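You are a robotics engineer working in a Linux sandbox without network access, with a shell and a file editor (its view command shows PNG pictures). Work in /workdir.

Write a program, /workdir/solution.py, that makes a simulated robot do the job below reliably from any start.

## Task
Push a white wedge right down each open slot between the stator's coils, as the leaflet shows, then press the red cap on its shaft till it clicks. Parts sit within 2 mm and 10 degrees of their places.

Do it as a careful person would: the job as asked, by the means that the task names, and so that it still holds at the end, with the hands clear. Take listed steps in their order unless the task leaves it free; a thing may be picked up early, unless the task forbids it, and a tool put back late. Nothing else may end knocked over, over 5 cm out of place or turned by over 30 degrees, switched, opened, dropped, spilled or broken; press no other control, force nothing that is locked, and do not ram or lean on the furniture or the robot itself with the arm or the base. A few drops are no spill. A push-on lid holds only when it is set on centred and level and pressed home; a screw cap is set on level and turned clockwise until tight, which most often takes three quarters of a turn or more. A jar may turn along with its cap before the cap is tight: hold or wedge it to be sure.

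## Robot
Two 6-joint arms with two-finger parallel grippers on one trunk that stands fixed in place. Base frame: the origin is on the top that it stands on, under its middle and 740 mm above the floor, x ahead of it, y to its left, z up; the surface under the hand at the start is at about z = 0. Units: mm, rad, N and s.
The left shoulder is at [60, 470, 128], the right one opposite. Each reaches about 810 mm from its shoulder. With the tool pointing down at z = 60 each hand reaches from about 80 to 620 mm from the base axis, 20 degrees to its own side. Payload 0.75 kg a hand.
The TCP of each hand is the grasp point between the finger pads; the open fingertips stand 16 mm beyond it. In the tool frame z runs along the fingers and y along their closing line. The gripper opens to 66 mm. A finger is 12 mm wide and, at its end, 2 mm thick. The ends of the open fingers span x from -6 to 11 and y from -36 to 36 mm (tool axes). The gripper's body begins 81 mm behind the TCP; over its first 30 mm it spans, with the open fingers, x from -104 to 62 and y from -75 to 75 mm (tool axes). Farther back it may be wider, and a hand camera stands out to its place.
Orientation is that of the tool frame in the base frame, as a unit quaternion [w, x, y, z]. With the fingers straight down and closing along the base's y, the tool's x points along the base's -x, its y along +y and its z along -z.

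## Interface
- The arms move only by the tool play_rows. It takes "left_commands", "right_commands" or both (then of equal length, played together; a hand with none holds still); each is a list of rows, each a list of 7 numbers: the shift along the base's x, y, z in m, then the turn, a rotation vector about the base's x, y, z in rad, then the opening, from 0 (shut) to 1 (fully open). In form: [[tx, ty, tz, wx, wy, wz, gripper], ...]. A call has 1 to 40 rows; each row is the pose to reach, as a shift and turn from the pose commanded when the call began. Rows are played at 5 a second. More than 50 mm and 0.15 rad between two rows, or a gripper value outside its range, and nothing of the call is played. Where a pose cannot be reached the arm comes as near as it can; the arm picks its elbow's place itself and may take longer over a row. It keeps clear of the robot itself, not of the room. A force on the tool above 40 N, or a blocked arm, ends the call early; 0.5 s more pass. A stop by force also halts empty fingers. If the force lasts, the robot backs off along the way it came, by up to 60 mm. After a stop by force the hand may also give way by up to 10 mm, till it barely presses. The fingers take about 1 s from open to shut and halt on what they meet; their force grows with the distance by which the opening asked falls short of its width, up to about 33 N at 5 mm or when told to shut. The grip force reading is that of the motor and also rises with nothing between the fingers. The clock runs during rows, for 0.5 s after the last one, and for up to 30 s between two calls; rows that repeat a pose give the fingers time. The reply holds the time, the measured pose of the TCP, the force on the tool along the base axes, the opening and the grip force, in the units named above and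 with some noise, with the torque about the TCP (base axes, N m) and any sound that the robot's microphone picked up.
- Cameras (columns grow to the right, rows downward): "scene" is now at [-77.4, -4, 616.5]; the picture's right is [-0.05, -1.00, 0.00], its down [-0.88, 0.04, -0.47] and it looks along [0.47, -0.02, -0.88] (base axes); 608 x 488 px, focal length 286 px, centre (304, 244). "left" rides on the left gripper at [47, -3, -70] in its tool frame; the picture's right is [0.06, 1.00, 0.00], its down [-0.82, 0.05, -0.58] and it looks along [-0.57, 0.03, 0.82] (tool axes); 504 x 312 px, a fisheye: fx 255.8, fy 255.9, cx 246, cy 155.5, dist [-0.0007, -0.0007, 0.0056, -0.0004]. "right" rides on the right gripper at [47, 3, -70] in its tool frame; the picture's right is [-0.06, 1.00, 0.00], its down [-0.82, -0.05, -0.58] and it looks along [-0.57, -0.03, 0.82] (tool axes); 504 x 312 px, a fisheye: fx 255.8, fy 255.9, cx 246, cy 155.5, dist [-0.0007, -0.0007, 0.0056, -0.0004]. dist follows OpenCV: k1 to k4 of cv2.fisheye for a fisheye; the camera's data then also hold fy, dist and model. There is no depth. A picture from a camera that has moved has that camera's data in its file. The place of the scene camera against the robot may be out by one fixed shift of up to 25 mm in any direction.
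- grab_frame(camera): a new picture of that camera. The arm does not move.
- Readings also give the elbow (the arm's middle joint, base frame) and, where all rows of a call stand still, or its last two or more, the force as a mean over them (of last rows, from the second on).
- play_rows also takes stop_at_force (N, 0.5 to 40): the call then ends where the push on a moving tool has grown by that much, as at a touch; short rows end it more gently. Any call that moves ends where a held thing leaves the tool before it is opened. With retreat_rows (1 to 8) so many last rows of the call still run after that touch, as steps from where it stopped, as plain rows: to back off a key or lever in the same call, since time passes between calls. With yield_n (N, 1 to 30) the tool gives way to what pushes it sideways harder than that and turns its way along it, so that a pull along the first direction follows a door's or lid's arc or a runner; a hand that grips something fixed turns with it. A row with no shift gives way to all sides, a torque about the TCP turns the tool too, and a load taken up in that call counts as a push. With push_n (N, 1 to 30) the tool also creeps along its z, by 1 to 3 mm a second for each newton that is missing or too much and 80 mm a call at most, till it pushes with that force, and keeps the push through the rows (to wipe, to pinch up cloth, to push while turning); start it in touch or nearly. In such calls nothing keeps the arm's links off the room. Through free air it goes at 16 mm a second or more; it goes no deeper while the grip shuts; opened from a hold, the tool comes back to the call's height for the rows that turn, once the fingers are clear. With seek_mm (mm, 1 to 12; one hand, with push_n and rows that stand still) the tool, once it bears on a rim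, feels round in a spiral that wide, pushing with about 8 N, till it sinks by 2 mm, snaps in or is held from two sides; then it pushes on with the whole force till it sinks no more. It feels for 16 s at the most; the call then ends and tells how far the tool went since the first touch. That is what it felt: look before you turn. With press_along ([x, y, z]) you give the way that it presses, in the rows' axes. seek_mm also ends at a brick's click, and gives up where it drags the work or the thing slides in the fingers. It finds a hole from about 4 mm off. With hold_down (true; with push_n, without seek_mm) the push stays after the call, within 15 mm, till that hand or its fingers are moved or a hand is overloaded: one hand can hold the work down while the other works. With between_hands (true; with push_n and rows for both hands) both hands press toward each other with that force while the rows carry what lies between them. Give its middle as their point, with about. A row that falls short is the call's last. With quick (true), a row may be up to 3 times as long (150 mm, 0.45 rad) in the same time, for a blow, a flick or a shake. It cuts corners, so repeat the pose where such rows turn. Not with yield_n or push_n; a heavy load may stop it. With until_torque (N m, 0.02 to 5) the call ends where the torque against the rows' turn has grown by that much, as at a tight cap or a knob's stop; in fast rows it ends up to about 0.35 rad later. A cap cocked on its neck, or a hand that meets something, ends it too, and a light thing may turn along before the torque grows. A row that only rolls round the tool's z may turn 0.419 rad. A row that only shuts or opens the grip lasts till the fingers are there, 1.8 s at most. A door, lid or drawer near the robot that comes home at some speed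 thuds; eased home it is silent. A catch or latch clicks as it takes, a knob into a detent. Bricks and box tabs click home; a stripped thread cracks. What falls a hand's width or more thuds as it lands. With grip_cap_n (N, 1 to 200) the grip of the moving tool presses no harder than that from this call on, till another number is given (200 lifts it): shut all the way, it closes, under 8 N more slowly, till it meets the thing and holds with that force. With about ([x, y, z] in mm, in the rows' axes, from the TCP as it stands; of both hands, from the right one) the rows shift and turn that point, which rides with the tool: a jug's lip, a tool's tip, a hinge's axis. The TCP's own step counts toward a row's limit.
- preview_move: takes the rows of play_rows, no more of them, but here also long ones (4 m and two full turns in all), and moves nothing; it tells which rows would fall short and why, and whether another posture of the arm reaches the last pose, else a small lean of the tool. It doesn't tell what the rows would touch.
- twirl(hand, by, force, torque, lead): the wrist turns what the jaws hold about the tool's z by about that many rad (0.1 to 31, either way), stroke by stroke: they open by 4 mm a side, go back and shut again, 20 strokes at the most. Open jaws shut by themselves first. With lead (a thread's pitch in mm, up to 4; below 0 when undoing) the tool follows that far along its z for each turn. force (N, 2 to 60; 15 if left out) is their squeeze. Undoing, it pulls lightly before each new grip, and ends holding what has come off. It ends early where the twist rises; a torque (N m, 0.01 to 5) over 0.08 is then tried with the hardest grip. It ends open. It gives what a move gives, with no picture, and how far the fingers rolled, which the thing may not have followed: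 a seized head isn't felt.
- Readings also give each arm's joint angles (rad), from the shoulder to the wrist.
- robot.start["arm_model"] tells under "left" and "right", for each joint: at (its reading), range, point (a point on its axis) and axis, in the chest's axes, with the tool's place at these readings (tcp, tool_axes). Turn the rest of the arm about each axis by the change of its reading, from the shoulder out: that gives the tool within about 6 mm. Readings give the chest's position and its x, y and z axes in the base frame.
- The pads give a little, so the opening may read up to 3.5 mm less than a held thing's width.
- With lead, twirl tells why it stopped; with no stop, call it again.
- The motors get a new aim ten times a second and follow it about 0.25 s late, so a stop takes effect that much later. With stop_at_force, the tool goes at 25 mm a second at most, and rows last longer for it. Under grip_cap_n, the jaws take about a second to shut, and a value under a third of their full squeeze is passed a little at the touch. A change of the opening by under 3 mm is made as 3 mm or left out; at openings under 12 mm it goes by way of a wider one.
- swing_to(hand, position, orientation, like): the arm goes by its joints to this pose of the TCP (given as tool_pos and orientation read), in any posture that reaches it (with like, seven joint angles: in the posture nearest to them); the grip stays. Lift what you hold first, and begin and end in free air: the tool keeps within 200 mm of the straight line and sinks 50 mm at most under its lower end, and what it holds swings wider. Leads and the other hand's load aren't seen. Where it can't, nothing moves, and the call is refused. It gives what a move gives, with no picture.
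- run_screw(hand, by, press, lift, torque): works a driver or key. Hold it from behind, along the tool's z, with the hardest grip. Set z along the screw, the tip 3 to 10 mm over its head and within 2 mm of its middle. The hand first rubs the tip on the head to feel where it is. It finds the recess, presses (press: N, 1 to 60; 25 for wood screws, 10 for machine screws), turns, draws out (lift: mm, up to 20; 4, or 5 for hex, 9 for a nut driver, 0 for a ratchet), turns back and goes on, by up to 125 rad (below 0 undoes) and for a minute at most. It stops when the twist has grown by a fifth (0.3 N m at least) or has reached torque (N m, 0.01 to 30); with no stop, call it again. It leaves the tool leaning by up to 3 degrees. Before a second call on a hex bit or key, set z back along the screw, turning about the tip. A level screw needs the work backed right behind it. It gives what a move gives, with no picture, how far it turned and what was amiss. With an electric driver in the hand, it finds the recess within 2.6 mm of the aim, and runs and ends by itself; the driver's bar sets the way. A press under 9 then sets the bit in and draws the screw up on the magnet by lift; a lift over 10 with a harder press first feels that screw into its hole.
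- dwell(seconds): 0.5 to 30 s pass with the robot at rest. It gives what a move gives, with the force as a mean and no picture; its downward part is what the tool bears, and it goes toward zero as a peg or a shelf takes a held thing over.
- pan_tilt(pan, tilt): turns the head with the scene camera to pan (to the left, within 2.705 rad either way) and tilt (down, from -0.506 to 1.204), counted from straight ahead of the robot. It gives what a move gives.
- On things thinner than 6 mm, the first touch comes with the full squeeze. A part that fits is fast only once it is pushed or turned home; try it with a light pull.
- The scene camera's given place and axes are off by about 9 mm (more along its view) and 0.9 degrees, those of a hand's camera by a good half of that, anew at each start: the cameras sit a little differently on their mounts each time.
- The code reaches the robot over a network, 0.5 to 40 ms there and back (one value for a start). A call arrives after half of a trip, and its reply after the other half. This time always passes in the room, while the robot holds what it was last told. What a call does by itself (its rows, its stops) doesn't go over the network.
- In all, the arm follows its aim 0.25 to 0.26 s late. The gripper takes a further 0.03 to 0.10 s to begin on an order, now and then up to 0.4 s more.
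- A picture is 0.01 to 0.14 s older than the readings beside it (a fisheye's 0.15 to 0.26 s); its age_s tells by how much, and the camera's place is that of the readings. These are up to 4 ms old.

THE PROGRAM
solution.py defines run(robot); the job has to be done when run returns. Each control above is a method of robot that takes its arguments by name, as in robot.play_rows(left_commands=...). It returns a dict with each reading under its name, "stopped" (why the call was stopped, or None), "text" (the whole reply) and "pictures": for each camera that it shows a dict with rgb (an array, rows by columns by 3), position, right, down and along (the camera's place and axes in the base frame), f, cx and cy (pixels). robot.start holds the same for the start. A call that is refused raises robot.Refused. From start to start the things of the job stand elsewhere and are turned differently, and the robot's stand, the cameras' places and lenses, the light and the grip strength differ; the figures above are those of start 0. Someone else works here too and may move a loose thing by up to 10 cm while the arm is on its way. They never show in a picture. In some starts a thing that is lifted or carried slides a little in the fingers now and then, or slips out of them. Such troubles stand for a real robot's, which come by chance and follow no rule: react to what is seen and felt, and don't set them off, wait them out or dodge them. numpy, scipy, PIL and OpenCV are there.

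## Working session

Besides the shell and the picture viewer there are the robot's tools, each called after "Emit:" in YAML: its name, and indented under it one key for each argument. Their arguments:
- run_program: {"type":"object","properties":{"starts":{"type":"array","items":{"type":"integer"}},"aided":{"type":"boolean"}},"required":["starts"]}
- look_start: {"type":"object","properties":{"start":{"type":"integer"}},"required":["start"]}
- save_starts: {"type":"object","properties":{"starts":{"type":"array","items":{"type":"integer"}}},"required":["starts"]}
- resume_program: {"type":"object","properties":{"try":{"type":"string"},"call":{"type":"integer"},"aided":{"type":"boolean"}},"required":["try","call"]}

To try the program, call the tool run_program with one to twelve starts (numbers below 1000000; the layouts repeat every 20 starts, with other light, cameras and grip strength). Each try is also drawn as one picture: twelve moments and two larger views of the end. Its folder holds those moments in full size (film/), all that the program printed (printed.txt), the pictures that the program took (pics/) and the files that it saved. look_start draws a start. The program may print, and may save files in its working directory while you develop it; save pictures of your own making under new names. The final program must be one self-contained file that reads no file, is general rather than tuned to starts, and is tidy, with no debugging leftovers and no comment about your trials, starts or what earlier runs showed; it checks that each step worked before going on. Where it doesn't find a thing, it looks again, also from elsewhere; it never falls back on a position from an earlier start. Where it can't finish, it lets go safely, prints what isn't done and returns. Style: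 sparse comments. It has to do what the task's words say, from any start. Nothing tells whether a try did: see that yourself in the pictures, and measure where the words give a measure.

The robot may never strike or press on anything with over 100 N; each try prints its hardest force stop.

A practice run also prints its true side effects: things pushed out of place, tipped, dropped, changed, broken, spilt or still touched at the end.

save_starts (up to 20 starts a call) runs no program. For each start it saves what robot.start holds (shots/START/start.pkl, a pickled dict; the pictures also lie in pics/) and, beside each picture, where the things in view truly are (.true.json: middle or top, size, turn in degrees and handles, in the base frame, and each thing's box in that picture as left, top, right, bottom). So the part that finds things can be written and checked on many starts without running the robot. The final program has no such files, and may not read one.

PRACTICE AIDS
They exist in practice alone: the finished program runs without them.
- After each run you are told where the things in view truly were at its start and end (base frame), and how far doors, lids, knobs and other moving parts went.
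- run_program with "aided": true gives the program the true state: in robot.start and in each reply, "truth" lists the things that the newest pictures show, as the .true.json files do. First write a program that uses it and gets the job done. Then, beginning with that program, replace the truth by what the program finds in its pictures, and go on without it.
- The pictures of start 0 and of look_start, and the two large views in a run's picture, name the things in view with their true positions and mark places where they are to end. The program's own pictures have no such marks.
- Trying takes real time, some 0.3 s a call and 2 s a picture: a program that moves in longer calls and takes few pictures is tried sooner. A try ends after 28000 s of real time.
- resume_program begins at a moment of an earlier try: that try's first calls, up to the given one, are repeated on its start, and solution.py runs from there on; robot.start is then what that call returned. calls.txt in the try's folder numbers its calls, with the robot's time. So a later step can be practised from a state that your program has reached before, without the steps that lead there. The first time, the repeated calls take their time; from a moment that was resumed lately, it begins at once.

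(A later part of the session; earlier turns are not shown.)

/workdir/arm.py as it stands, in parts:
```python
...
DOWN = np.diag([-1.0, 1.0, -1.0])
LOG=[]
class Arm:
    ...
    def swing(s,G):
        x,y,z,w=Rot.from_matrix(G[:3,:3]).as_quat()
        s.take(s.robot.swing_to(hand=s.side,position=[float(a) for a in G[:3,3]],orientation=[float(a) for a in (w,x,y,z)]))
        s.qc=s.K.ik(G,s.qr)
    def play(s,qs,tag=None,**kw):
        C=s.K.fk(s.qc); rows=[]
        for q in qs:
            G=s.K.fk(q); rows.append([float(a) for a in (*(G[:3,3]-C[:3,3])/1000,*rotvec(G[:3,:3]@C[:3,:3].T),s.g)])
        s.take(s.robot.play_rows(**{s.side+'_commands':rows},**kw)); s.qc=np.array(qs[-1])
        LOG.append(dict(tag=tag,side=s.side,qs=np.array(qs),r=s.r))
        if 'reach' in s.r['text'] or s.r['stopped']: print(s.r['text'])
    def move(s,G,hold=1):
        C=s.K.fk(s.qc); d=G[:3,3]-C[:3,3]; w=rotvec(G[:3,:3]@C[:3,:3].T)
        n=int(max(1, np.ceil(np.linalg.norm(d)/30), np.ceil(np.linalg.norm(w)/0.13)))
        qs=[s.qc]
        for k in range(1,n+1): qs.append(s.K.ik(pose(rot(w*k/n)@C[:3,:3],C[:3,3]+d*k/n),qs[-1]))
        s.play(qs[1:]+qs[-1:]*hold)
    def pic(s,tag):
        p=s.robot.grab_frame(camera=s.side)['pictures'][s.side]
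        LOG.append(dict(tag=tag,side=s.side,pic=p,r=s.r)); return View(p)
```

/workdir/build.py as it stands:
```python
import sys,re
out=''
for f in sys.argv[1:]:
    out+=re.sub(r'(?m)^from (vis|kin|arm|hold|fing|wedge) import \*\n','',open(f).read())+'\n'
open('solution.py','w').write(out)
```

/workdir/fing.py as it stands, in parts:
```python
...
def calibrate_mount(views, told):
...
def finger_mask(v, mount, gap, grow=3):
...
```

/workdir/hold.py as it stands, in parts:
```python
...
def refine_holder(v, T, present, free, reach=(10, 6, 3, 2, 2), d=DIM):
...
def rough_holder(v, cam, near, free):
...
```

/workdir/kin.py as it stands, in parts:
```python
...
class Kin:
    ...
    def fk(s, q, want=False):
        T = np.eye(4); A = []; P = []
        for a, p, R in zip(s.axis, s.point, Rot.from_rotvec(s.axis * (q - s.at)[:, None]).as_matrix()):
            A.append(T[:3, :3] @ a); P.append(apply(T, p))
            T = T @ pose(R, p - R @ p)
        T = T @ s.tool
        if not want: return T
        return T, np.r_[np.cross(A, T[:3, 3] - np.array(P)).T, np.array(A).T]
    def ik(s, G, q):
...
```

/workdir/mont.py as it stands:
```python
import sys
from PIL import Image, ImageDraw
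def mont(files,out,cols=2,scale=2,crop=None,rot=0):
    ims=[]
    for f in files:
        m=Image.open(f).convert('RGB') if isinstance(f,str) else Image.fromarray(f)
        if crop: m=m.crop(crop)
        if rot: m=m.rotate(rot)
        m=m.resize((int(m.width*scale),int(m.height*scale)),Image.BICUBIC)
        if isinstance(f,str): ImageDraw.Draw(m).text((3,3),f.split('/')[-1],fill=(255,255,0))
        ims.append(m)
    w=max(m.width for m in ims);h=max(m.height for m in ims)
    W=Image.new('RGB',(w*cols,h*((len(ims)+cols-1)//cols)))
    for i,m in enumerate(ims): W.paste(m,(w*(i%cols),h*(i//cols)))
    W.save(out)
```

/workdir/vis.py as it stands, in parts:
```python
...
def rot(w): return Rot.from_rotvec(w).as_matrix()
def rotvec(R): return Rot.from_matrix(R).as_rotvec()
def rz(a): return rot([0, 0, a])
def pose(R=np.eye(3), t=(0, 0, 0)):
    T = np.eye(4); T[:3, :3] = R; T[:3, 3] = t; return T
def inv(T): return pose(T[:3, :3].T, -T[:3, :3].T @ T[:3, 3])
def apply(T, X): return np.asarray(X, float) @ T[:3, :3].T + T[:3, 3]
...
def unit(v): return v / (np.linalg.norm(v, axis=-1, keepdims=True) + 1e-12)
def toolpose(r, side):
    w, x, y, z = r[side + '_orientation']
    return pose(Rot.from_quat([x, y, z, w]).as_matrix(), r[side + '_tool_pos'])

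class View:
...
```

View /tmp/m.png

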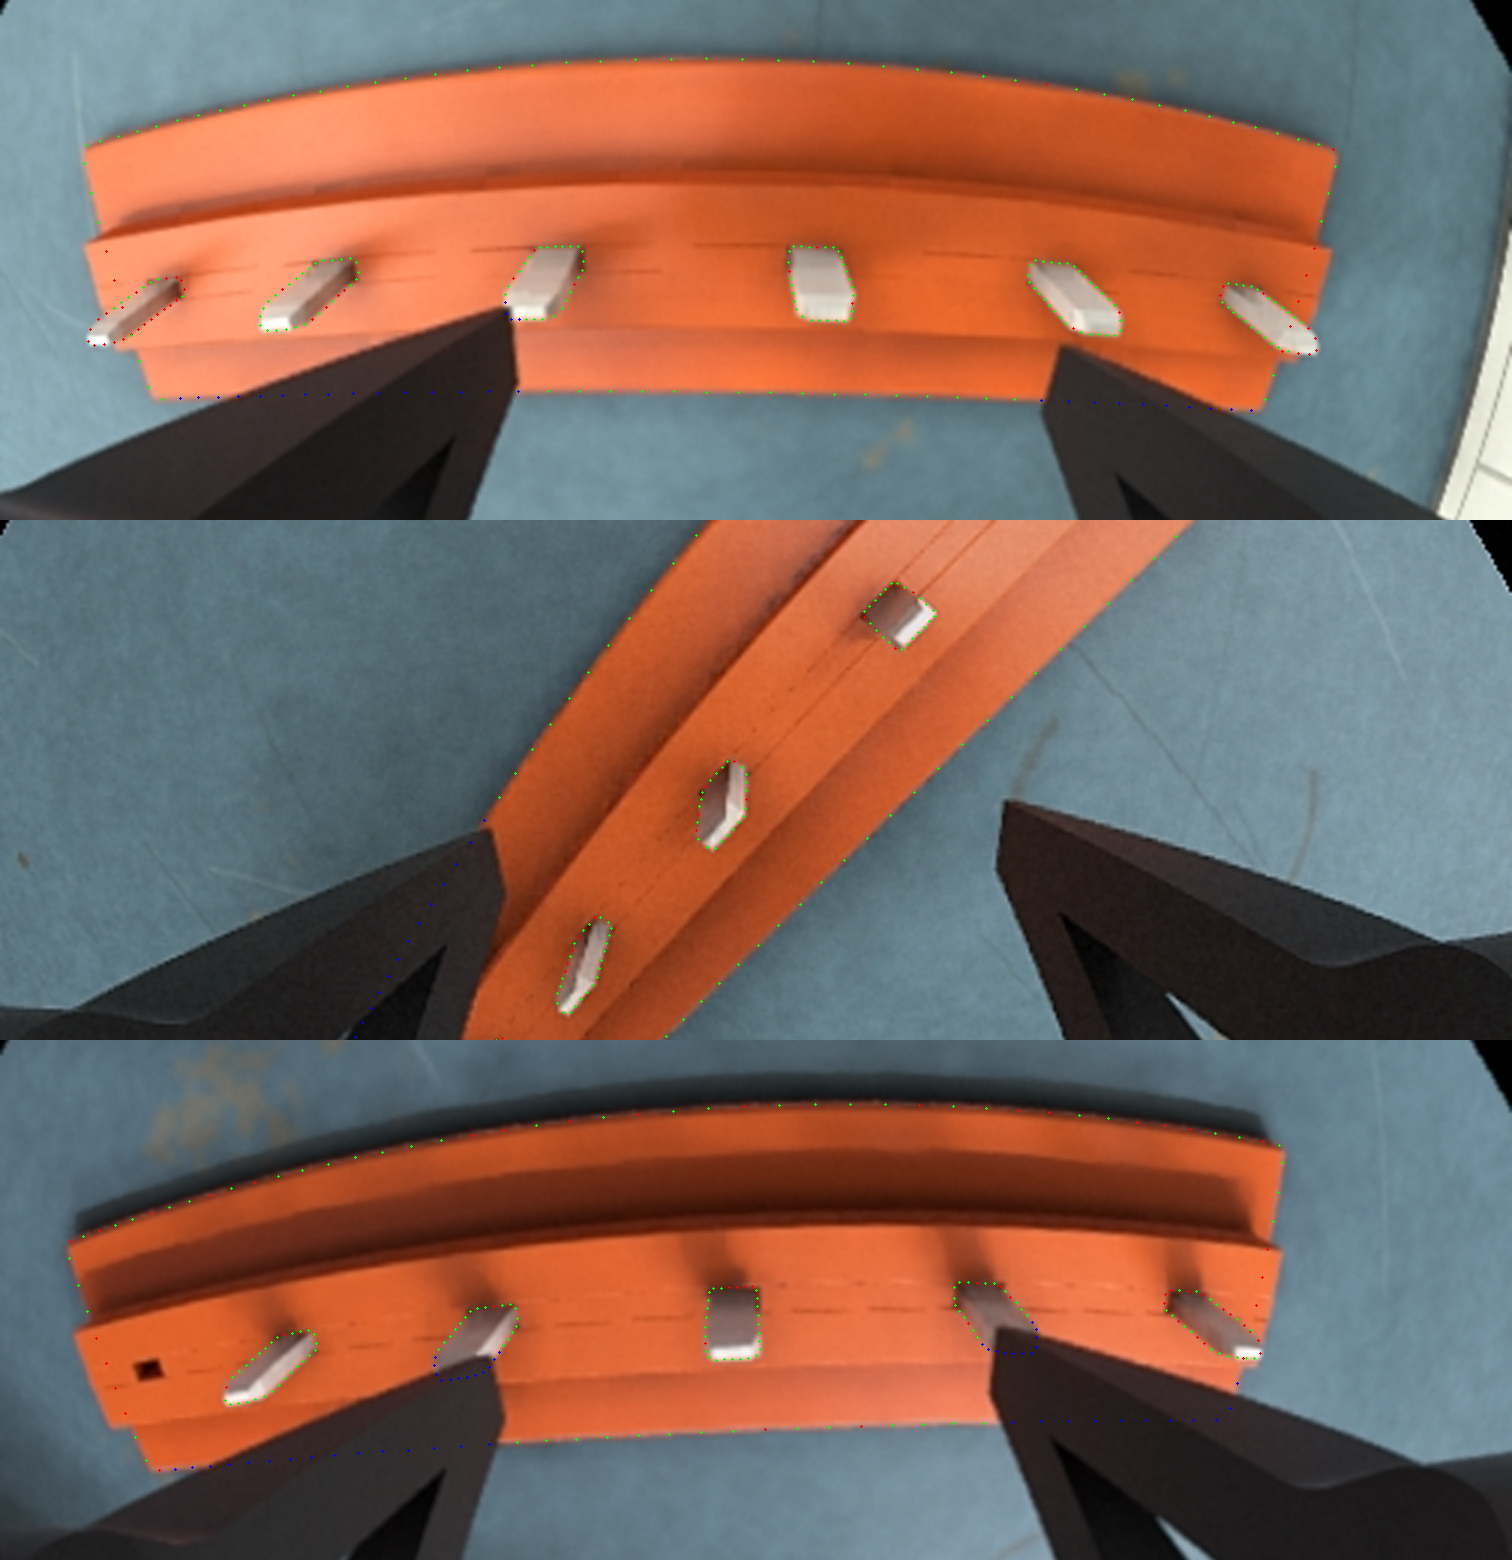

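```bash
cd /workdir && sed -i "s/^DIM = .*/DIM = dict(hb=5.6, z0=2., zr=14.7, hl=124.8, hw=29.8, x0=-1.75, x1=1.75, w=3.75, top=37., ch=3.8, cx0=.85, cx1=.85, cy=1.)/" hold.py && cat > e5.py <<'E'
def settle(a,G,n=3,tol=1.):
    for i in range(n):
        C=a.K.fk(a.qc); d=G[:3,3]-a.T[:3,3]; w=rotvec(G[:3,:3]@a.T[:3,:3].T)
        if np.abs(d).max()<tol and np.abs(w).max()<.015: break
        a.move(pose(rot(w)@C[:3,:3],C[:3,3]+d))
def run(robot):
  try:
    A={k:Arm(robot,k) for k in ('left','right')}
    a=A['left']; R=A['right']
    v=View(robot.start['pictures']['left'])
    M,fr=calibrate_mount([(v,66)],inv(a.T)@v.told)
    R.swing(pose(DOWN,[230,-250,250]))
    a.swing(pose(DOWN,[260,30,230]))
    q0=a.qc.copy(); rng=np.random.default_rng(0)
    dq=np.array([14,-50,-22,25,25,25])*1e-3
    band=np.array([8,30,10,14,14,14])*1e-3
    pats={'fast':[dq,dq,0*dq],'slow':[dq*k for k in (1,1,.6,.3,.15,.05,0)],'dith':[band*k*(-1)**i for i,k in enumerate(np.linspace(1.2,0,12))],
      'dith2':[band*k*(-1)**(i//2) for i,k in enumerate(np.linspace(1.2,0,16))]}
    for name,p in pats.items():
        E=[];Q=[]
        for i in range(14):
            q=q0+rng.normal(0,.002,6)
            a.play([q+d for d in p],tag=name)
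            E.append(apply(a.T,[0,0,36])-apply(a.K.fk(q),[0,0,36])); Q.append(a.K.ik(a.T,q)-q)
        print(name,'mean',np.mean(E,0).round(2),'sd',np.std(E,0).round(2),'q',(np.mean(Q,0)*1e3).round(1),(np.std(Q,0)*1e3).round(1))
    h=[t for t in robot.start['truth'] if t['name']=='wedge holder' and t['centre'][1]>0][0]
    H=pose(rz(np.radians(h['yaw'])),[*h['centre'][:2],0]); present=[-100,-60,-20,20,60,100]
    a.move(H@pose(DOWN,[0,0,230])); a.move(H@pose(DOWN,[0,0,140]))
    v=a.pic('h'); free=finger_mask(v,M,a.gap)
    _,H,l,_=rough_holder(v,a.T@M,H,free); T=inv(a.T@M)@H; T[:3,3]*=250/l
    T,info=refine_holder(v,T,present,free); H=a.T@M@T
    a.g=.33
    for z in (70,46,43):
        settle(a,H@pose(DOWN,[6,20,z]),5,.7)
        v=a.pic('h'); T,info=refine_holder(v,inv(a.T@M)@H,present,finger_mask(v,M,a.gap)); H=a.T@M@T
        print('frac',round(info['frac'],2),apply(M@T,[0,20,37]).round(1))
    a.g=0; a.play([a.qc]*2); print(a.r['text']); a.pic('w')
    C=a.K.fk(a.qc); a.move(pose(t=[0,0,35])@C); a.pic('w'); print(a.gap)
    a.move(pose(t=[0,0,200])@C); a.pic('w')
    for yaw in (0,-.8,-1.57,-3.14):
        a.move(pose(rz(yaw)@DOWN,[260,-40,300]))
        if yaw==0:
            R.move(pose(rot([1.3,0,0])@rz(1.57)@DOWN,[260,-150,260])); R.pic('o')
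            R.move(pose(rot([1.57,0,0])@rz(-1.57)@DOWN,[260,-150,250])); R.pic('o')
            R.move(pose(rot([1.8,0,0])@rz(-1.57)@DOWN,[260,-90,235]))
        R.pic('o'); a.pic('w')
  finally:
    pickle.dump((robot.start,LOG),open('log.pkl','wb'))
E
python3 build.py vis.py kin.py fing.py hold.py arm.py e5.py
```

```text
(no output)
```

Emit:
run_program:
  starts: [0,3]
  aided: true

```text
start 0: the program ran to its end; ended at 181 s after 95 calls; force stops 0; side effects: wg wedge4 is still touched; picture: runs/007_start0/film.png
truly, at the start (base frame, mm): hard slot wedge middle [166.0, 273.0, 22.0], turned -113.0 degrees; hard slot wedge middle [203.0, 257.0, 22.0], turned -113.0 degrees; hard slot wedge middle [240.0, 241.0, 22.0], turned -113.0 degrees; hard slot wedge middle [276.0, 226.0, 22.0], turned -113.0 degrees; hard slot wedge middle [313.0, 210.0, 22.0], turned -113.0 degrees; hard slot wedge middle [350.0, 194.0, 22.0], turned -113.0 degrees; hard slot wedge middle [113.0, -254.0, 22.0], turned -81.0 degrees; hard slot wedge middle [152.0, -248.0, 22.0], turned -81.0 degrees; hard slot wedge middle [192.0, -242.0, 22.0], turned -81.0 degrees; hard slot wedge middle [231.0, -236.0, 22.0], turned -81.0 degrees; hard slot wedge middle [271.0, -230.0, 22.0], turned -81.0 degrees; shaft cap middle [161.0, -77.0, 12.0], turned -105.0 degrees; half-wedged stator middle [260.0, 0.0, 74.0], turned -90.0 degrees; wedge holder middle [212.0, -239.0, 8.0], turned -81.0 degrees; wedge holder middle [258.0, 234.0, 8.0], turned -113.0 degrees; wedging leaflet middle [567.0, 37.0, 133.0], turned -100.0 degrees
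truly, at the end (base frame, mm): hard slot wedge middle [162.0, 277.0, 22.0], turned -113.0 degrees; hard slot wedge middle [199.0, 261.0, 22.0], turned -113.0 degrees; hard slot wedge middle [236.0, 246.0, 22.0], turned -113.0 degrees; hard slot wedge middle [242.0, -4.0, 239.0], turned -178.0 degrees; hard slot wedge middle [309.0, 215.0, 22.0], turned -113.0 degrees; hard slot wedge middle [346.0, 199.0, 22.0], turned -113.0 degrees; hard slot wedge middle [152.0, -248.0, 22.0], turned -81.0 degrees; hard slot wedge middle [192.0, -242.0, 22.0], turned -81.0 degrees; shaft cap middle [161.0, -77.0, 12.0], turned -105.0 degrees; half-wedged stator middle [260.0, 0.0, 74.0], turned -90.0 degrees; wedge holder middle [212.0, -239.0, 8.0], turned -81.0 degrees; wedge holder middle [254.0, 238.0, 8.0], turned -113.0 degrees; wedging leaflet middle [567.0, 37.0, 133.0], turned -100.0 degrees
fast mean [-2.23 -0.03 -4.38] sd [1.66 1.68 1.75] q [ 2.4  0.4 14.2  3.8 -6.8  3.2] [ 4.6  6.7 14.6  2.4  8.5  4.9]
slow mean [-1.68 -0.16 -3.15] sd [0.57 0.81 0.79] q [ 1.9  2.7  6.2  2.8 -1.6  3.7] [1.4 2.8 5.2 1.8 2.5 1.6]
dith mean [ 1.900e-01 -1.000e-02 -1.484e+01] sd [0.9  0.56 3.33] q [-0.8 25.5  8.6  0.9 -0.6 -0.1] [1.8 5.2 5.8 1.6 5.1 2.5]
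dith2 mean [  0.1    0.14 -13.52] sd [1.04 1.16 2.71] q [-0.7 21.7 10.3  0.9 -2.  -0.2] [1.7 5.6 6.2 1.9 3.7 3.5]
frac 0.75 [ 6.3  3.8 30.6]
frac 0.72 [ 6.4 -0.   9.6]
frac 0.71 [4.9 0.3 5.6]
time_s: 154.7
left_tool_pos: [276.4, 227.4, 42.8]
left_orientation: [-0.015, 0.834, 0.551, -0.006]
left_contact_force: [1.2, -1.3, 5.0]
left_mean force: [1.17, -2.02, 5.39]
left_wrist_torque: [0.08, 0.06, 0.05]
left_finger_gap: 6.3
left_finger_force: 33.0
left_joint angles: [0.838, 0.101, 0.0, 2.105, 0.009, 0.965, -1.143]
left_elbow: [119.9, 402.9, 420.0]
right_tool_pos: [231.5, -247.7, 243.9]
right_orientation: [-0.007, 0.0, 1.0, -0.009]
right_contact_force: [3.7, 6.4, 3.4]
right_mean force: [4.17, 6.94, 2.29]
right_wrist_torque: [0.12, -0.17, -0.03]
right_finger_gap: 66.0
right_finger_force: 0.1
right_joint angles: [0.913, -0.243, 0.0, 1.782, 0.002, 1.627, 0.913]
right_elbow: [51.0, -481.0, 434.1]
left joints allow a turn about the tool's z of: [1.92, -4.189]
chest position: [-0.1, 0.2, 128.0]
chest axes: [[1.0, 0.0, 0.0], [0.0, 1.0, 0.0], [0.0, 0.0, 1.0]]
head pan, tilt: [-0.049, 1.075]
6.1

start 3: the program ran to its end; ended at 181 s after 98 calls; force stops 0; side effects: wg wedge4 is still touched; picture: runs/007_start3/film.png
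truly, at the start (base frame, mm): hard slot wedge middle [230.0, 228.0, 22.0], turned -105.0 degrees; hard slot wedge middle [269.0, 218.0, 22.0], turned -105.0 degrees; hard slot wedge middle [307.0, 207.0, 22.0], turned -105.0 degrees; hard slot wedge middle [346.0, 197.0, 22.0], turned -105.0 degrees; hard slot wedge middle [385.0, 187.0, 22.0], turned -105.0 degrees; hard slot wedge middle [423.0, 176.0, 22.0], turned -105.0 degrees; hard slot wedge middle [249.0, -226.0, 22.0], turned -88.0 degrees; hard slot wedge middle [289.0, -225.0, 22.0], turned -88.0 degrees; hard slot wedge middle [328.0, -224.0, 22.0], turned -88.0 degrees; hard slot wedge middle [368.0, -223.0, 22.0], turned -88.0 degrees; hard slot wedge middle [408.0, -222.0, 22.0], turned -88.0 degrees; shaft cap middle [148.0, -57.0, 12.0], turned -96.0 degrees; half-wedged stator middle [360.0, 0.0, 74.0], turned -90.0 degrees; wedge holder middle [327.0, 202.0, 8.0], turned -105.0 degrees; wedge holder middle [348.0, -223.0, 8.0], turned -88.0 degrees; wedging leaflet middle [617.0, 9.0, 133.0], turned -90.0 degrees
truly, at the end (base frame, mm): hard slot wedge middle [225.0, 231.0, 22.0], turned -105.0 degrees; hard slot wedge middle [264.0, 221.0, 22.0], turned -105.0 degrees; hard slot wedge middle [303.0, 211.0, 22.0], turned -105.0 degrees; hard slot wedge middle [243.0, 3.0, 219.0], turned 178.0 degrees; hard slot wedge middle [380.0, 190.0, 22.0], turned -105.0 degrees; hard slot wedge middle [419.0, 180.0, 22.0], turned -105.0 degrees; hard slot wedge middle [249.0, -226.0, 22.0], turned -88.0 degrees; hard slot wedge middle [289.0, -225.0, 22.0], turned -88.0 degrees; hard slot wedge middle [328.0, -224.0, 22.0], turned -88.0 degrees; hard slot wedge middle [368.0, -223.0, 22.0], turned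 -88.0 degrees; hard slot wedge middle [408.0, -222.0, 22.0], turned -88.0 degrees; shaft cap middle [148.0, -57.0, 12.0], turned -96.0 degrees; half-wedged stator middle [360.0, 0.0, 74.0], turned -90.0 degrees; wedge holder middle [348.0, -223.0, 8.0], turned -88.0 degrees; wedge holder middle [322.0, 205.0, 8.0], turned -105.0 degrees; wedging leaflet middle [617.0, 9.0, 133.0], turned -90.0 degrees
fast mean [-2.14 -1.2  -1.71] sd [1.01 0.72 1.59] q [ 3.5  6.9 -5.5  3.4  5.   4.7] [2.3 4.1 6.3 1.7 5.2 2.4]
slow mean [-1.41 -0.28 -2.84] sd [0.47 0.39 0.58] q [ 1.5  3.8  3.5  2.8 -0.2  3.6] [0.9 2.2 3.5 1.6 2.7 2.4]
dith mean [  0.19   0.08 -15.23] sd [0.62 0.64 1.94] q [-0.8 25.5 10.   0.8 -1.3  0.9] [1.4 2.7 3.3 1.3 2.9 2.4]
dith2 mean [  0.02   0.04 -15.5 ] sd [0.59 0.77 1.48] q [-0.1 25.3 11.2  0.1 -2.1 -1.6] [1.1 3.  4.  1.3 3.2 2.2]
frac 0.77 [ 6.2  1.7 30.7]
frac 0.76 [ 5.  -0.2  7.6]
frac 0.77 [6.  0.8 5.2]
time_s: 155.9
left_tool_pos: [343.8, 197.8, 42.1]
left_orientation: [-0.006, 0.777, 0.629, -0.003]
left_contact_force: [0.3, 0.1, 0.6]
left_mean force: [0.8, -0.79, 0.76]
left_wrist_torque: [-0.15, -0.33, -0.02]
left_finger_gap: 6.2
left_finger_force: 32.8
left_joint angles: [0.763, 0.283, 0.0, 1.843, 0.005, 1.031, -1.021]
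left_elbow: [162.2, 373.1, 400.0]
right_tool_pos: [230.6, -247.8, 243.5]
right_orientation: [-0.01, -0.001, 1.0, -0.012]
right_contact_force: [4.9, 9.0, 5.0]
right_mean force: [5.47, 8.55, 5.12]
right_wrist_torque: [-0.23, 0.22, -0.03]
right_finger_gap: 66.0
right_finger_force: 0.0
right_joint angles: [0.916, -0.241, 0.0, 1.778, 0.0, 1.634, 0.913]
right_elbow: [51.8, -480.9, 434.2]
left joints allow a turn about the tool's z of: [1.92, -4.014]
chest position: [-0.0, -0.0, 127.9]
chest axes: [[1.0, 0.0, 0.0], [0.0, 1.0, 0.0], [0.0, 0.0, 1.0]]
head pan, tilt: [0.058, 1.091]
6.2
```

```bash
cd /workdir && python3 -c "
import pickle
from mont import mont
st,L=pickle.load(open('runs/007_start0/log.pkl','rb'))
ims=[l['pic']['rgb'] for l in L if 'pic' in l]
mont(ims[3:15],'/tmp/m.png',3,1)
"
```

```text
(no output)
```

View /tmp/m.png

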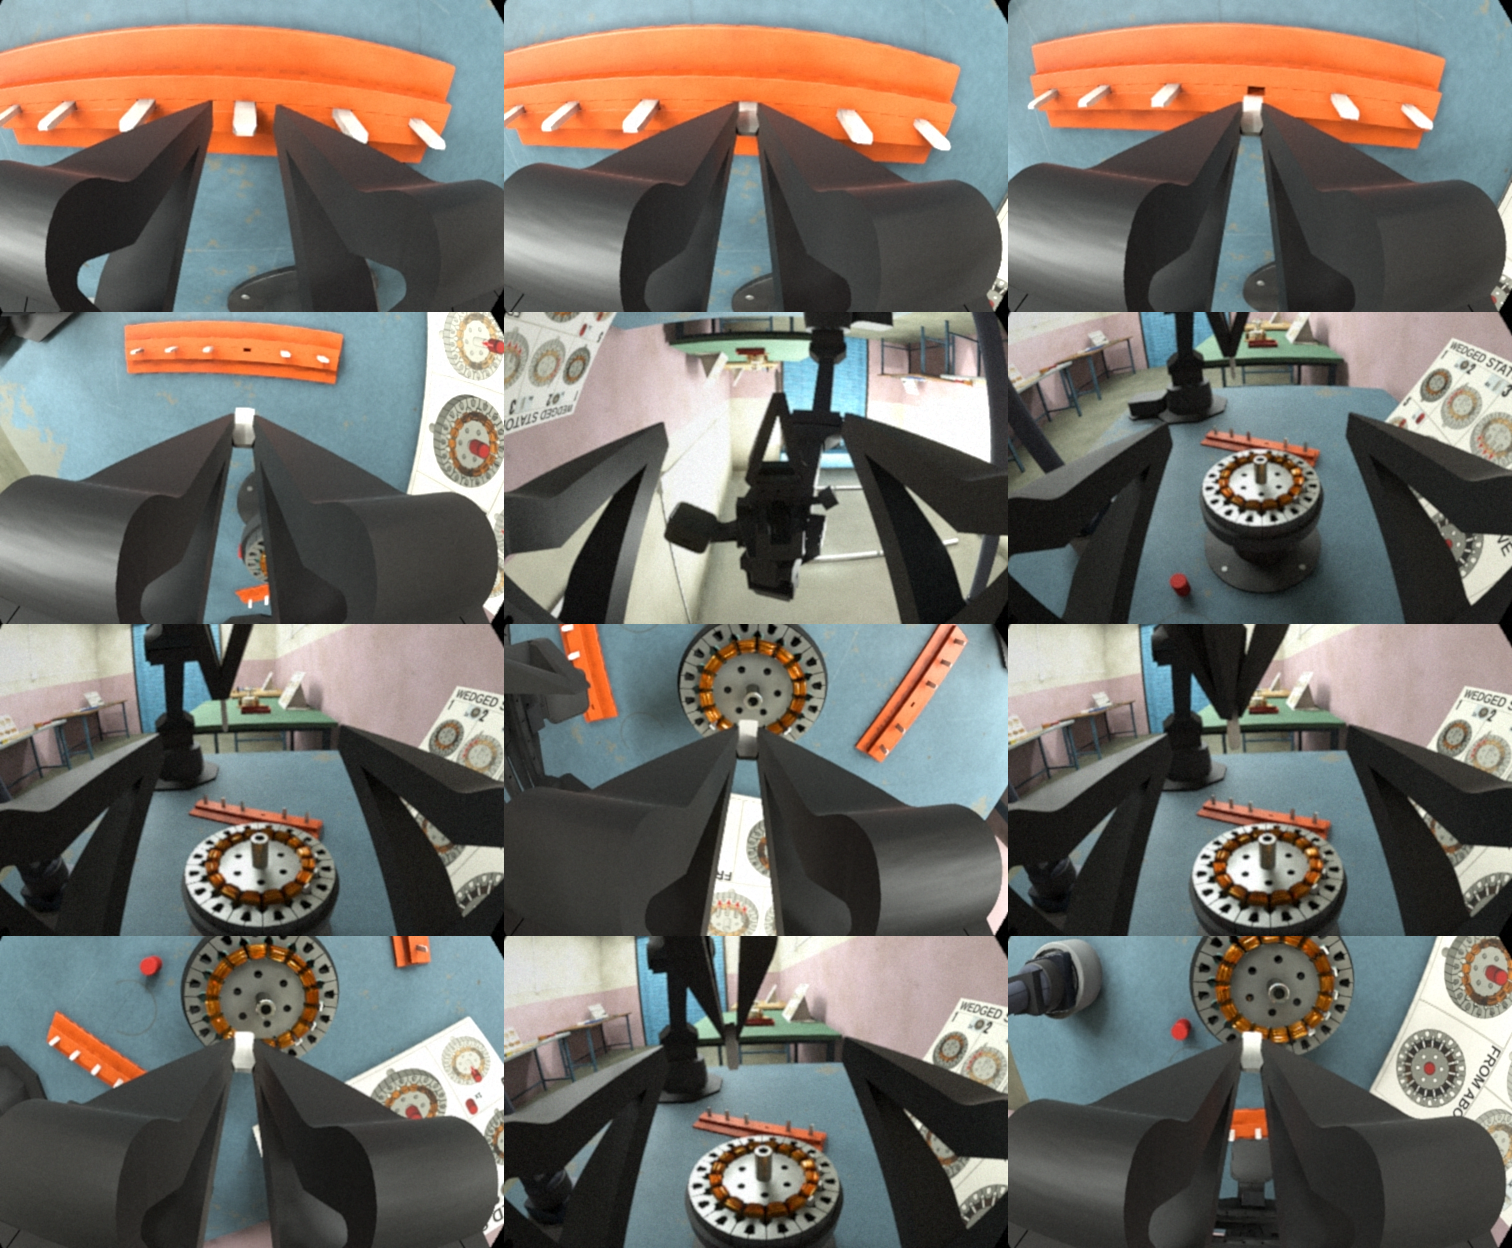

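```bash
cd /workdir && python3 -c "
import pickle,numpy as np
from mont import mont
o=[]
for s in (0,3):
  st,L=pickle.load(open(f'runs/007_start{s}/log.pkl','rb'))
  ims=[l['pic']['rgb'] for l in L if 'pic' in l]
  y=60 if s==0 else 85
  o+=[(255*(ims[i][y:y+80,190:260]/255)**.7).astype('uint8') for i in (9,11,13,15)]
  o+=[ims[i][75:155,210:280] for i in (4,5,6,10)]
mont(o,'/tmp/m.png',4,4.5)
"
```

```text
(no output)
```

View /tmp/m.png

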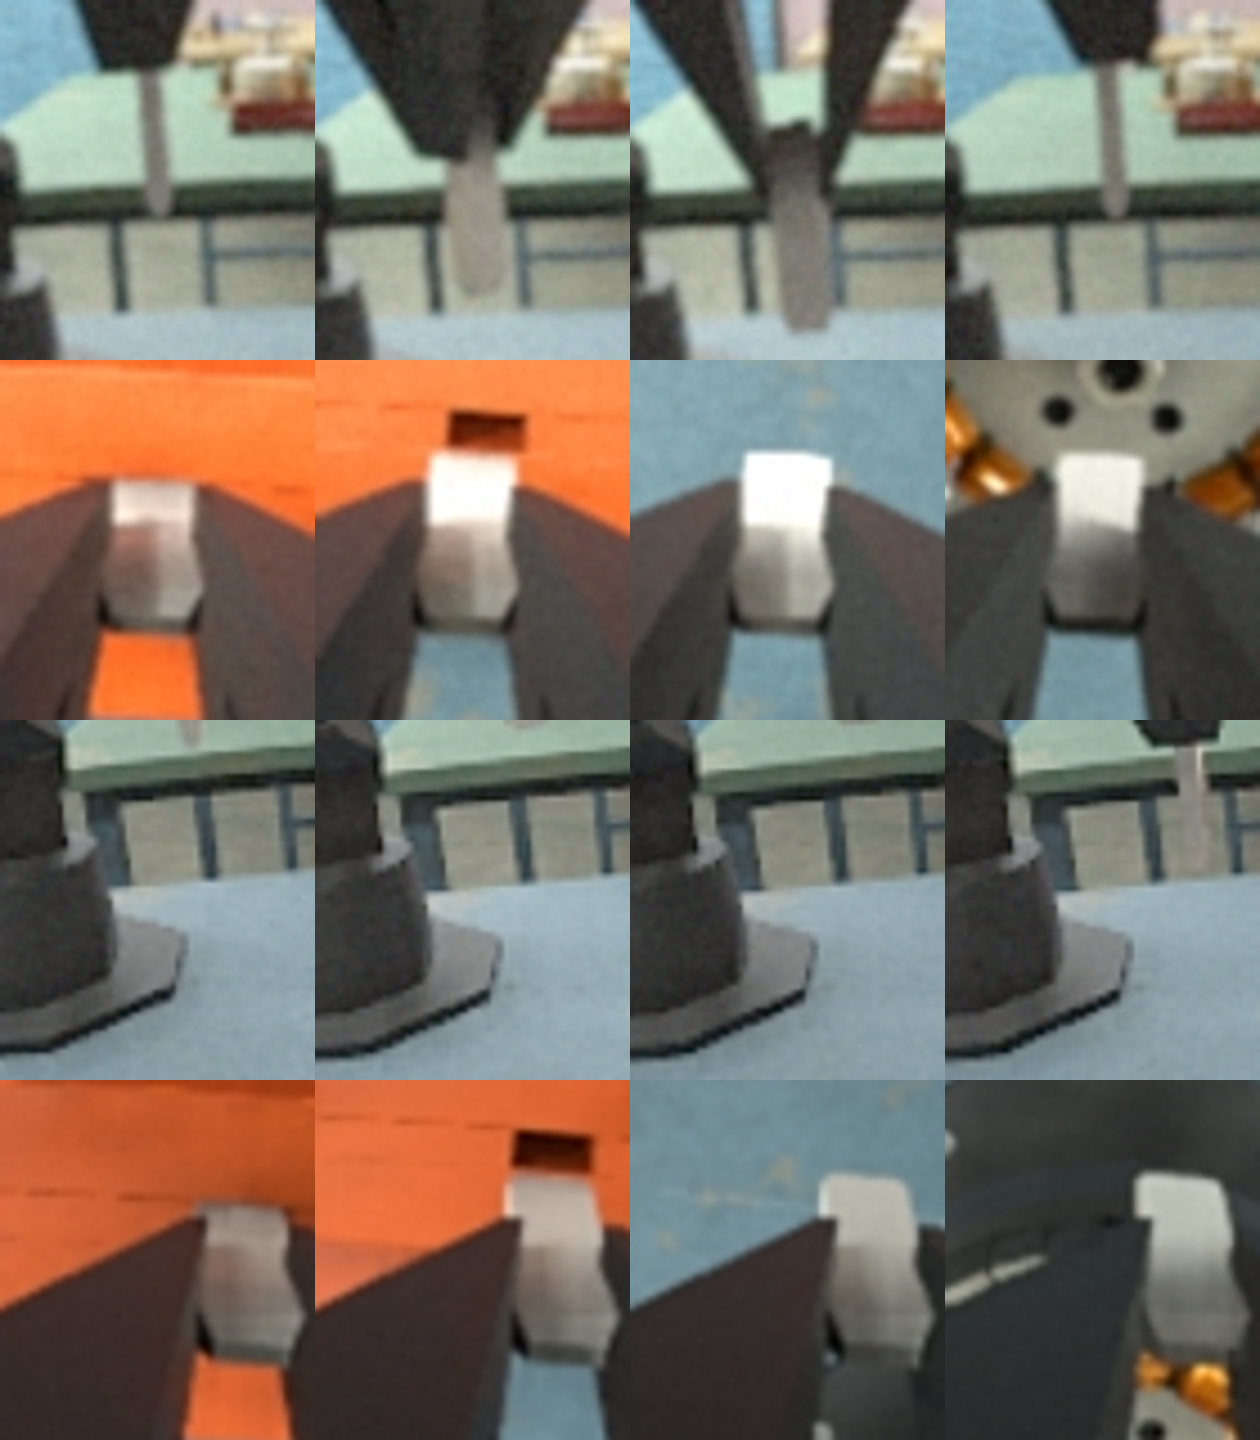

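```bash
cd /workdir && cat > b4.py <<'E'
from kin import *
np.set_printoptions(suppress=True,linewidth=150,precision=3)
for f in ('007_start0','007_start3','006_start0','006_start3','006_start8'):
  st,L=pickle.load(open(f'runs/{f}/log.pkl','rb'))
  for side in ('left','right'):
    K=Kin(st,side); D=[]
    for l in L:
        if 'qs' in l and l['side']==side:
            r=l['r']
            if 'reach' in r['text']: break
            T=toolpose(r,side); qc=l['qs'][-1]; q=K.ik(T,qc); _,J=K.fk(q,True)
            F=np.r_[np.array(r.get(side+'_mean force',r[side+'_contact_force']))/1000,r[side+'_wrist_torque']]
            sh=K.point[1]; u=unit((T[:3,3]-sh)*[1,1,0]); de=(np.array(r[side+'_elbow'])-sh)@u; dt=(T[:3,3]-sh)@u
            if T[2,2]<-.98: D.append((q-qc,J.T@F,de/1e3,dt/1e3))
    if len(D)<12: continue
    e=np.array([d[0] for d in D]); t=np.array([d[1] for d in D]); de=np.array([d[2] for d in D]); dt=np.array([d[3] for d in D])
    print(f,side,len(D))
    for j in range(6):
        A=np.c_[e[:,j],de,dt] if j==1 else np.c_[e[:,j],dt-de] if j==2 else np.c_[e[:,j],de*0+1]
        x=np.linalg.lstsq(A,t[:,j],rcond=None)[0]
        print('  J%d'%j,x,'res %.3f'%np.std(t[:,j]-A@x),'tau range',np.percentile(t[:,j],[3,25,75,97]))
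print(K.point,K.axis,K.range,K.at,K.tool)
E
python3 b4.py
```

```text
007_start0 left 73
  J0 [22.126  0.091] res 0.306 tau range [-0.457 -0.124  0.344  0.583]
  J1 [70.576  1.414 -3.612] res 1.393 tau range [-2.542 -2.175  0.52   2.4  ]
  J2 [-6.932 -1.584] res 2.419 tau range [-3.916 -2.132  1.555  4.808]
  J3 [38.921  0.014] res 0.133 tau range [-0.229 -0.047  0.214  0.322]
  J4 [63.287  0.096] res 1.509 tau range [-3.296 -0.66   1.018  3.318]
  J5 [1.397 0.011] res 0.026 tau range [-0.04  -0.003  0.03   0.06 ]
007_start3 left 76
  J0 [32.015  0.073] res 0.271 tau range [-0.347 -0.122  0.357  0.538]
  J1 [ 94.408  32.642 -16.536] res 1.598 tau range [-2.796 -2.045  0.892  3.385]
  J2 [69.379 -3.034] res 2.448 tau range [-4.255 -2.299  1.632  4.793]
  J3 [30.468  0.034] res 0.114 tau range [-0.133 -0.029  0.178  0.292]
  J4 [-3.213  0.028] res 1.552 tau range [-3.067 -0.802  0.889  2.595]
  J5 [ 2.172 -0.006] res 0.028 tau range [-0.063 -0.02   0.019  0.044]
006_start0 left 19
  J0 [38.332 -0.102] res 0.150 tau range [-0.433 -0.315 -0.216  0.217]
  J1 [44.364  8.061 -3.064] res 1.082 tau range [-1.746 -1.325  0.789  1.957]
  J2 [274.911  -5.525] res 1.292 tau range [-3.768 -1.832  1.606  4.663]
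  J3 [-44.302  -0.1  ] res 0.128 tau range [-0.292 -0.202 -0.021  0.203]
  J4 [-132.635   -0.204] res 1.076 tau range [-2.182 -0.447  0.049  2.79 ]
  J5 [5.159 0.011] res 0.028 tau range [-0.049 -0.01   0.03   0.079]
006_start0 right 17
  J0 [26.868  0.036] res 0.189 tau range [-0.316 -0.17   0.135  0.345]
  J1 [82.453 17.723 -3.587] res 1.012 tau range [-1.455 -1.273  0.94   2.098]
  J2 [348.812  -3.381] res 1.486 tau range [-4.125 -2.018  2.286  4.56 ]
  J3 [-97.742  -0.139] res 0.130 tau range [-0.314 -0.12   0.081  0.279]
  J4 [-41.618   0.172] res 1.266 tau range [-2.446 -0.166  0.297  2.449]
  J5 [8.851 0.003] res 0.033 tau range [-0.099 -0.039  0.04   0.07 ]
006_start3 left 19
  J0 [28.609 -0.021] res 0.220 tau range [-0.352 -0.244  0.021  0.471]
  J1 [15.434 17.076 -4.012] res 1.156 tau range [-1.8   -1.4    1.283  2.552]
  J2 [282.715  -2.229] res 1.615 tau range [-4.661 -2.022  3.179  5.574]
  J3 [-26.003  -0.019] res 0.140 tau range [-0.177 -0.14   0.016  0.293]
  J4 [-219.973    0.438] res 1.479 tau range [-2.897 -0.267  1.225  3.29 ]
  J5 [4.806 0.01 ] res 0.027 tau range [-0.049 -0.022  0.02   0.062]
006_start3 right 17
  J0 [42.346  0.072] res 0.180 tau range [-0.28  -0.176  0.159  0.439]
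  J1 [37.865  6.02  -1.897] res 0.941 tau range [-1.384 -0.686  0.668  2.165]
  J2 [313.048  -3.153] res 1.354 tau range [-3.897 -1.509  1.664  4.156]
  J3 [-28.77   -0.016] res 0.124 tau range [-0.219 -0.1    0.008  0.252]
  J4 [-74.353   0.364] res 1.228 tau range [-2.16  -0.374  0.437  2.367]
  J5 [2.424 0.005] res 0.026 tau range [-0.049 -0.019  0.019  0.04 ]
006_start8 left 19
  J0 [32.604  0.041] res 0.133 tau range [-0.234 -0.112  0.163  0.269]
  J1 [44.271  5.865 -2.425] res 1.096 tau range [-1.827 -1.096  0.667  2.076]
  J2 [343.551  -7.774] res 1.579 tau range [-4.041 -1.639  0.888  4.692]
  J3 [-3.659  0.016] res 0.137 tau range [-0.178 -0.068  0.076  0.281]
  J4 [6.757 0.025] res 1.389 tau range [-2.542 -0.769  0.444  2.587]
  J5 [6.25  0.013] res 0.029 tau range [-0.053 -0.03   0.041  0.063]
006_start8 right 17
  J0 [42.11  -0.038] res 0.216 tau range [-0.423 -0.254  0.073  0.404]
  J1 [42.067 13.044 -3.608] res 1.125 tau range [-1.737 -1.209  0.982  2.466]
  J2 [321.911  -6.528] res 1.400 tau range [-4.531 -2.335  2.412  4.984]
  J3 [-19.88   -0.054] res 0.137 tau range [-0.231 -0.085  0.015  0.271]
  J4 [-98.579   0.208] res 1.458 tau range [-2.589 -0.416 -0.025  2.808]
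  J5 [ 6.446 -0.013] res 0.044 tau range [-0.075 -0.051  0.041  0.074]
[[  60.  -469.9   79.9]
 [  60.  -469.9  127.9]
 [  17.3 -469.9  430.8]
 [ 207.2 -469.9  493.5]
 [ 302.2 -469.9  524.8]
 [ 301.1 -470.   420.1]] [[ 0.     0.     1.   ]
 [ 0.     1.     0.   ]
 [ 0.     1.     0.   ]
 [ 0.95   0.     0.313]
 [ 0.     1.    -0.001]
 [-0.011 -0.001 -1.   ]] [[-3.054  3.054]
 [-1.815  1.222]
 [ 0.035  3.107]
 [-3.054  3.054]
 [-1.833  2.199]
 [-3.054  3.054]] [ 0.    -0.336  1.588 -0.001  1.9   -0.001] [[  -1.       0.001   -0.01   300.2  ]
 [   0.001    1.      -0.001 -470.2  ]
 [   0.01    -0.001   -1.     325.1  ]
 [   0.       0.       0.       1.   ]]
```

```bash
cd /workdir && cat > e6.py <<'E'
def run(robot):
  try:
    A={k:Arm(robot,k) for k in ('left','right')}
    A['right'].swing(pose(DOWN,[230,-250,250]))
    for side,sg in (('left',1),('right',-1)):
        a=A[side]; a.swing(pose(DOWN,[230,sg*250,250]))
        for d,z in ((220,110),(300,110),(370,110),(370,220),(440,220),(500,220),(535,200)):
            u=unit(np.array([.75,-sg*.66,0]) if z<200 else np.array([.4,-sg*.9,0]))
            a.move(pose(DOWN,np.array([60,sg*470,z])+d*u))
            q=a.qc.copy(); o=[]
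            for s in (1,-1,1,-1):
                dq=s*np.array([25,-70,-35,35,35,35])*1e-3*[1,1,1,1,1,1]
                if s<0: dq[1]=.05;dq[2]=.025
                a.play([q+dq*k for k in (1,1,.6,.3,.15,.05,0)],tag=('b',s,d)); o.append(a.K.ik(a.T,q)-q)
        a.move(pose(DOWN,[230,sg*250,250]))
  finally:
    pickle.dump((robot.start,LOG),open('log.pkl','wb'))
E
sed -i 's/(535,200)/(520,215)/' e6.py; python3 build.py vis.py kin.py arm.py e6.py
```

```text
(no output)
```

Emit:
run_program:
  starts: [9,15]
  aided: true

```text
start 9: the program crashed; ended at 60 s after 34 calls; force stops 0; side effects: none; picture: runs/008_start9/film.png
truly, at the start (base frame, mm): hard slot wedge middle [258.0, -233.0, 22.0], turned 101.0 degrees; hard slot wedge middle [219.0, -241.0, 22.0], turned 101.0 degrees; hard slot wedge middle [179.0, -249.0, 22.0], turned 101.0 degrees; hard slot wedge middle [140.0, -257.0, 22.0], turned 101.0 degrees; hard slot wedge middle [101.0, -265.0, 22.0], turned 101.0 degrees; hard slot wedge middle [62.0, -273.0, 22.0], turned 101.0 degrees; hard slot wedge middle [278.0, 171.0, 22.0], turned 93.0 degrees; hard slot wedge middle [238.0, 169.0, 22.0], turned 93.0 degrees; hard slot wedge middle [198.0, 167.0, 22.0], turned 93.0 degrees; hard slot wedge middle [158.0, 165.0, 22.0], turned 93.0 degrees; hard slot wedge middle [118.0, 164.0, 22.0], turned 93.0 degrees; shaft cap middle [161.0, 43.0, 12.0], turned 87.0 degrees; half-wedged stator middle [140.0, -50.0, 74.0], turned 90.0 degrees; wedge holder middle [178.0, 166.0, 8.0], turned 93.0 degrees; wedge holder middle [160.0, -253.0, 8.0], turned 101.0 degrees
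truly, at the end (base frame, mm): hard slot wedge middle [258.0, -233.0, 22.0], turned 101.0 degrees; hard slot wedge middle [219.0, -241.0, 22.0], turned 101.0 degrees; hard slot wedge middle [179.0, -249.0, 22.0], turned 101.0 degrees; hard slot wedge middle [140.0, -257.0, 22.0], turned 101.0 degrees; hard slot wedge middle [101.0, -265.0, 22.0], turned 101.0 degrees; hard slot wedge middle [62.0, -273.0, 22.0], turned 101.0 degrees; hard slot wedge middle [278.0, 171.0, 22.0], turned 93.0 degrees; hard slot wedge middle [238.0, 169.0, 22.0], turned 93.0 degrees; hard slot wedge middle [198.0, 167.0, 22.0], turned 93.0 degrees; hard slot wedge middle [158.0, 165.0, 22.0], turned 93.0 degrees; hard slot wedge middle [118.0, 164.0, 22.0], turned 93.0 degrees; shaft cap middle [161.0, 43.0, 12.0], turned 87.0 degrees; half-wedged stator middle [140.0, -50.0, 74.0], turned 90.0 degrees; wedge holder middle [160.0, -253.0, 8.0], turned 101.0 degrees; wedge holder middle [178.0, 166.0, 8.0], turned 93.0 degrees; wedging leaflet middle [-186.0, -133.0, 133.0], turned 97.0 degrees
Traceback (most recent call last):
  File "solution.py", line 246, in run
    a.play([q+dq*k for k in (1,1,.6,.3,.15,.05,0)],tag=('b',s,d)); o.append(a.K.ik(a.T,q)-q)
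    ~~~~~~^^^^^^^^^^^^^^^^^^^^^^^^^^^^^^^^^^^^^^^^^^^^^^^^^^^^^^^
  File "solution.py", line 220, in play
    s.take(s.robot.play_rows(**{s.side+'_commands':rows},**kw)); s.qc=np.array(qs[-1])
           ~~~~~~~~~~~~~~~~~^^^^^^^^^^^^^^^^^^^^^^^^^^^^^^^^^^
Refused: row 1 steps farther than a row can; nothing moved

start 15: the program crashed; ended at 61 s after 34 calls; force stops 0; side effects: none; picture: runs/008_start15/film.png
truly, at the start (base frame, mm): hard slot wedge middle [257.0, -256.0, 22.0], turned 73.0 degrees; hard slot wedge middle [219.0, -244.0, 22.0], turned 73.0 degrees; hard slot wedge middle [181.0, -233.0, 22.0], turned 73.0 degrees; hard slot wedge middle [142.0, -221.0, 22.0], turned 73.0 degrees; hard slot wedge middle [104.0, -210.0, 22.0], turned 73.0 degrees; hard slot wedge middle [66.0, -198.0, 22.0], turned 73.0 degrees; hard slot wedge middle [240.0, 236.0, 22.0], turned 83.0 degrees; hard slot wedge middle [200.0, 240.0, 22.0], turned 83.0 degrees; hard slot wedge middle [160.0, 245.0, 22.0], turned 83.0 degrees; hard slot wedge middle [120.0, 250.0, 22.0], turned 83.0 degrees; hard slot wedge middle [81.0, 255.0, 22.0], turned 83.0 degrees; shaft cap middle [165.0, 93.0, 12.0], turned -11.0 degrees; half-wedged stator middle [140.0, 0.0, 74.0], turned 90.0 degrees; wedge holder middle [162.0, -227.0, 8.0], turned 73.0 degrees; wedge holder middle [140.0, 248.0, 8.0], turned 83.0 degrees
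truly, at the end (base frame, mm): hard slot wedge middle [257.0, -256.0, 22.0], turned 73.0 degrees; hard slot wedge middle [219.0, -244.0, 22.0], turned 73.0 degrees; hard slot wedge middle [181.0, -233.0, 22.0], turned 73.0 degrees; hard slot wedge middle [142.0, -221.0, 22.0], turned 73.0 degrees; hard slot wedge middle [104.0, -210.0, 22.0], turned 73.0 degrees; hard slot wedge middle [66.0, -198.0, 22.0], turned 73.0 degrees; hard slot wedge middle [240.0, 236.0, 22.0], turned 83.0 degrees; hard slot wedge middle [200.0, 240.0, 22.0], turned 83.0 degrees; hard slot wedge middle [160.0, 245.0, 22.0], turned 83.0 degrees; hard slot wedge middle [120.0, 250.0, 22.0], turned 83.0 degrees; hard slot wedge middle [81.0, 255.0, 22.0], turned 83.0 degrees; shaft cap middle [165.0, 93.0, 12.0], turned -11.0 degrees; half-wedged stator middle [140.0, 0.0, 74.0], turned 90.0 degrees; wedge holder middle [162.0, -227.0, 8.0], turned 73.0 degrees; wedge holder middle [140.0, 248.0, 8.0], turned 83.0 degrees
Traceback (most recent call last):
  File "solution.py", line 246, in run
    a.play([q+dq*k for k in (1,1,.6,.3,.15,.05,0)],tag=('b',s,d)); o.append(a.K.ik(a.T,q)-q)
    ~~~~~~^^^^^^^^^^^^^^^^^^^^^^^^^^^^^^^^^^^^^^^^^^^^^^^^^^^^^^^
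  File "solution.py", line 220, in play
    s.take(s.robot.play_rows(**{s.side+'_commands':rows},**kw)); s.qc=np.array(qs[-1])
           ~~~~~~~~~~~~~~~~~^^^^^^^^^^^^^^^^^^^^^^^^^^^^^^^^^^
Refused: row 1 steps farther than a row can; nothing moved
```

```bash
cd /workdir && cat > b5.py <<'E'
from kin import *
np.set_printoptions(suppress=True,linewidth=150,precision=1)
for f in ('008_start9','008_start15'):
  st,L=pickle.load(open(f'runs/{f}/log.pkl','rb'))
  for side in ('left','right'):
    K=Kin(st,side)
    B=[l for l in L if l['side']==side and isinstance(l['tag'],tuple)]
    for i in range(0,len(B),4):
        e=np.array([K.ik(toolpose(l['r'],side),l['qs'][-1])-l['qs'][-1] for l in B[i:i+4]])*1e3
        r=B[i]['r']; sh=K.point[1]; u=unit((r[side+'_tool_pos']-sh)*[1,1,0])
        print(B[i]['tag'][2],int((r[side+'_elbow']-sh)@u),'c',e.mean(0),'b',(e[::2].mean(0)-e[1::2].mean(0))/2*[1,-1,-1,1,1,1])
E
python3 b5.py
```

```text
220 -55 c [ 3.1  9.   6.  -1.4  0.2  3.2] b [ 1.6 13.8  5.7  3.8  3.8  1.5]
300 26 c [-0.7 15.2  5.2  0.1  0.1 -0.2] b [-0.4 13.7  7.6  3.5  4.5 -2.4]
370 90 c [-0.7 20.6  4.   0.1  1.3 -2.7] b [ 0.8 19.2  5.3  3.5  2.4 -1.6]
370 69 c [ 0.2 20.   4.4 -0.2  1.8 -1.7] b [ 2.7 18.7  3.7  2.3  1.4  3.6]
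440 140 c [-0.  21.9  6.9 -0.8 -0.1  2.5] b [ 2.3 22.7  2.1  1.9  1.1  3.9]
500 208 c [ 0.7 24.8  7.4  0.1  0.7 -0.3] b [ 2.2 21.2  3.7  2.7  3.1  1.7]
220 -56 c [-0.2  7.2  7.3  0.2 -1.3  0.7] b [-0.1 11.1  5.9  3.8  0.6  0.3]
300 25 c [-0.8 14.6  5.7  1.7 -1.1 -1.5] b [ 2.  13.9  7.6  0.8  0.3  4.6]
370 92 c [-0.6 19.5  5.7  0.5 -0.4  1.2] b [ 1.3 15.5  6.9  3.8  0.7  1.8]
370 71 c [-0.4 20.5  3.   0.   3.3 -0.4] b [ 2.5 17.8  6.   1.  -0.4  4.4]
440 141 c [ 0.7 22.6  7.1 -0.1 -1.2  1.2] b [ 1.7 19.6  7.1  3.9  2.1  6.4]
500 209 c [-0.3 23.4 11.6  0.6 -1.9 -0.1] b [ 1.6 21.2  4.8  3.  -0.   4.2]
```

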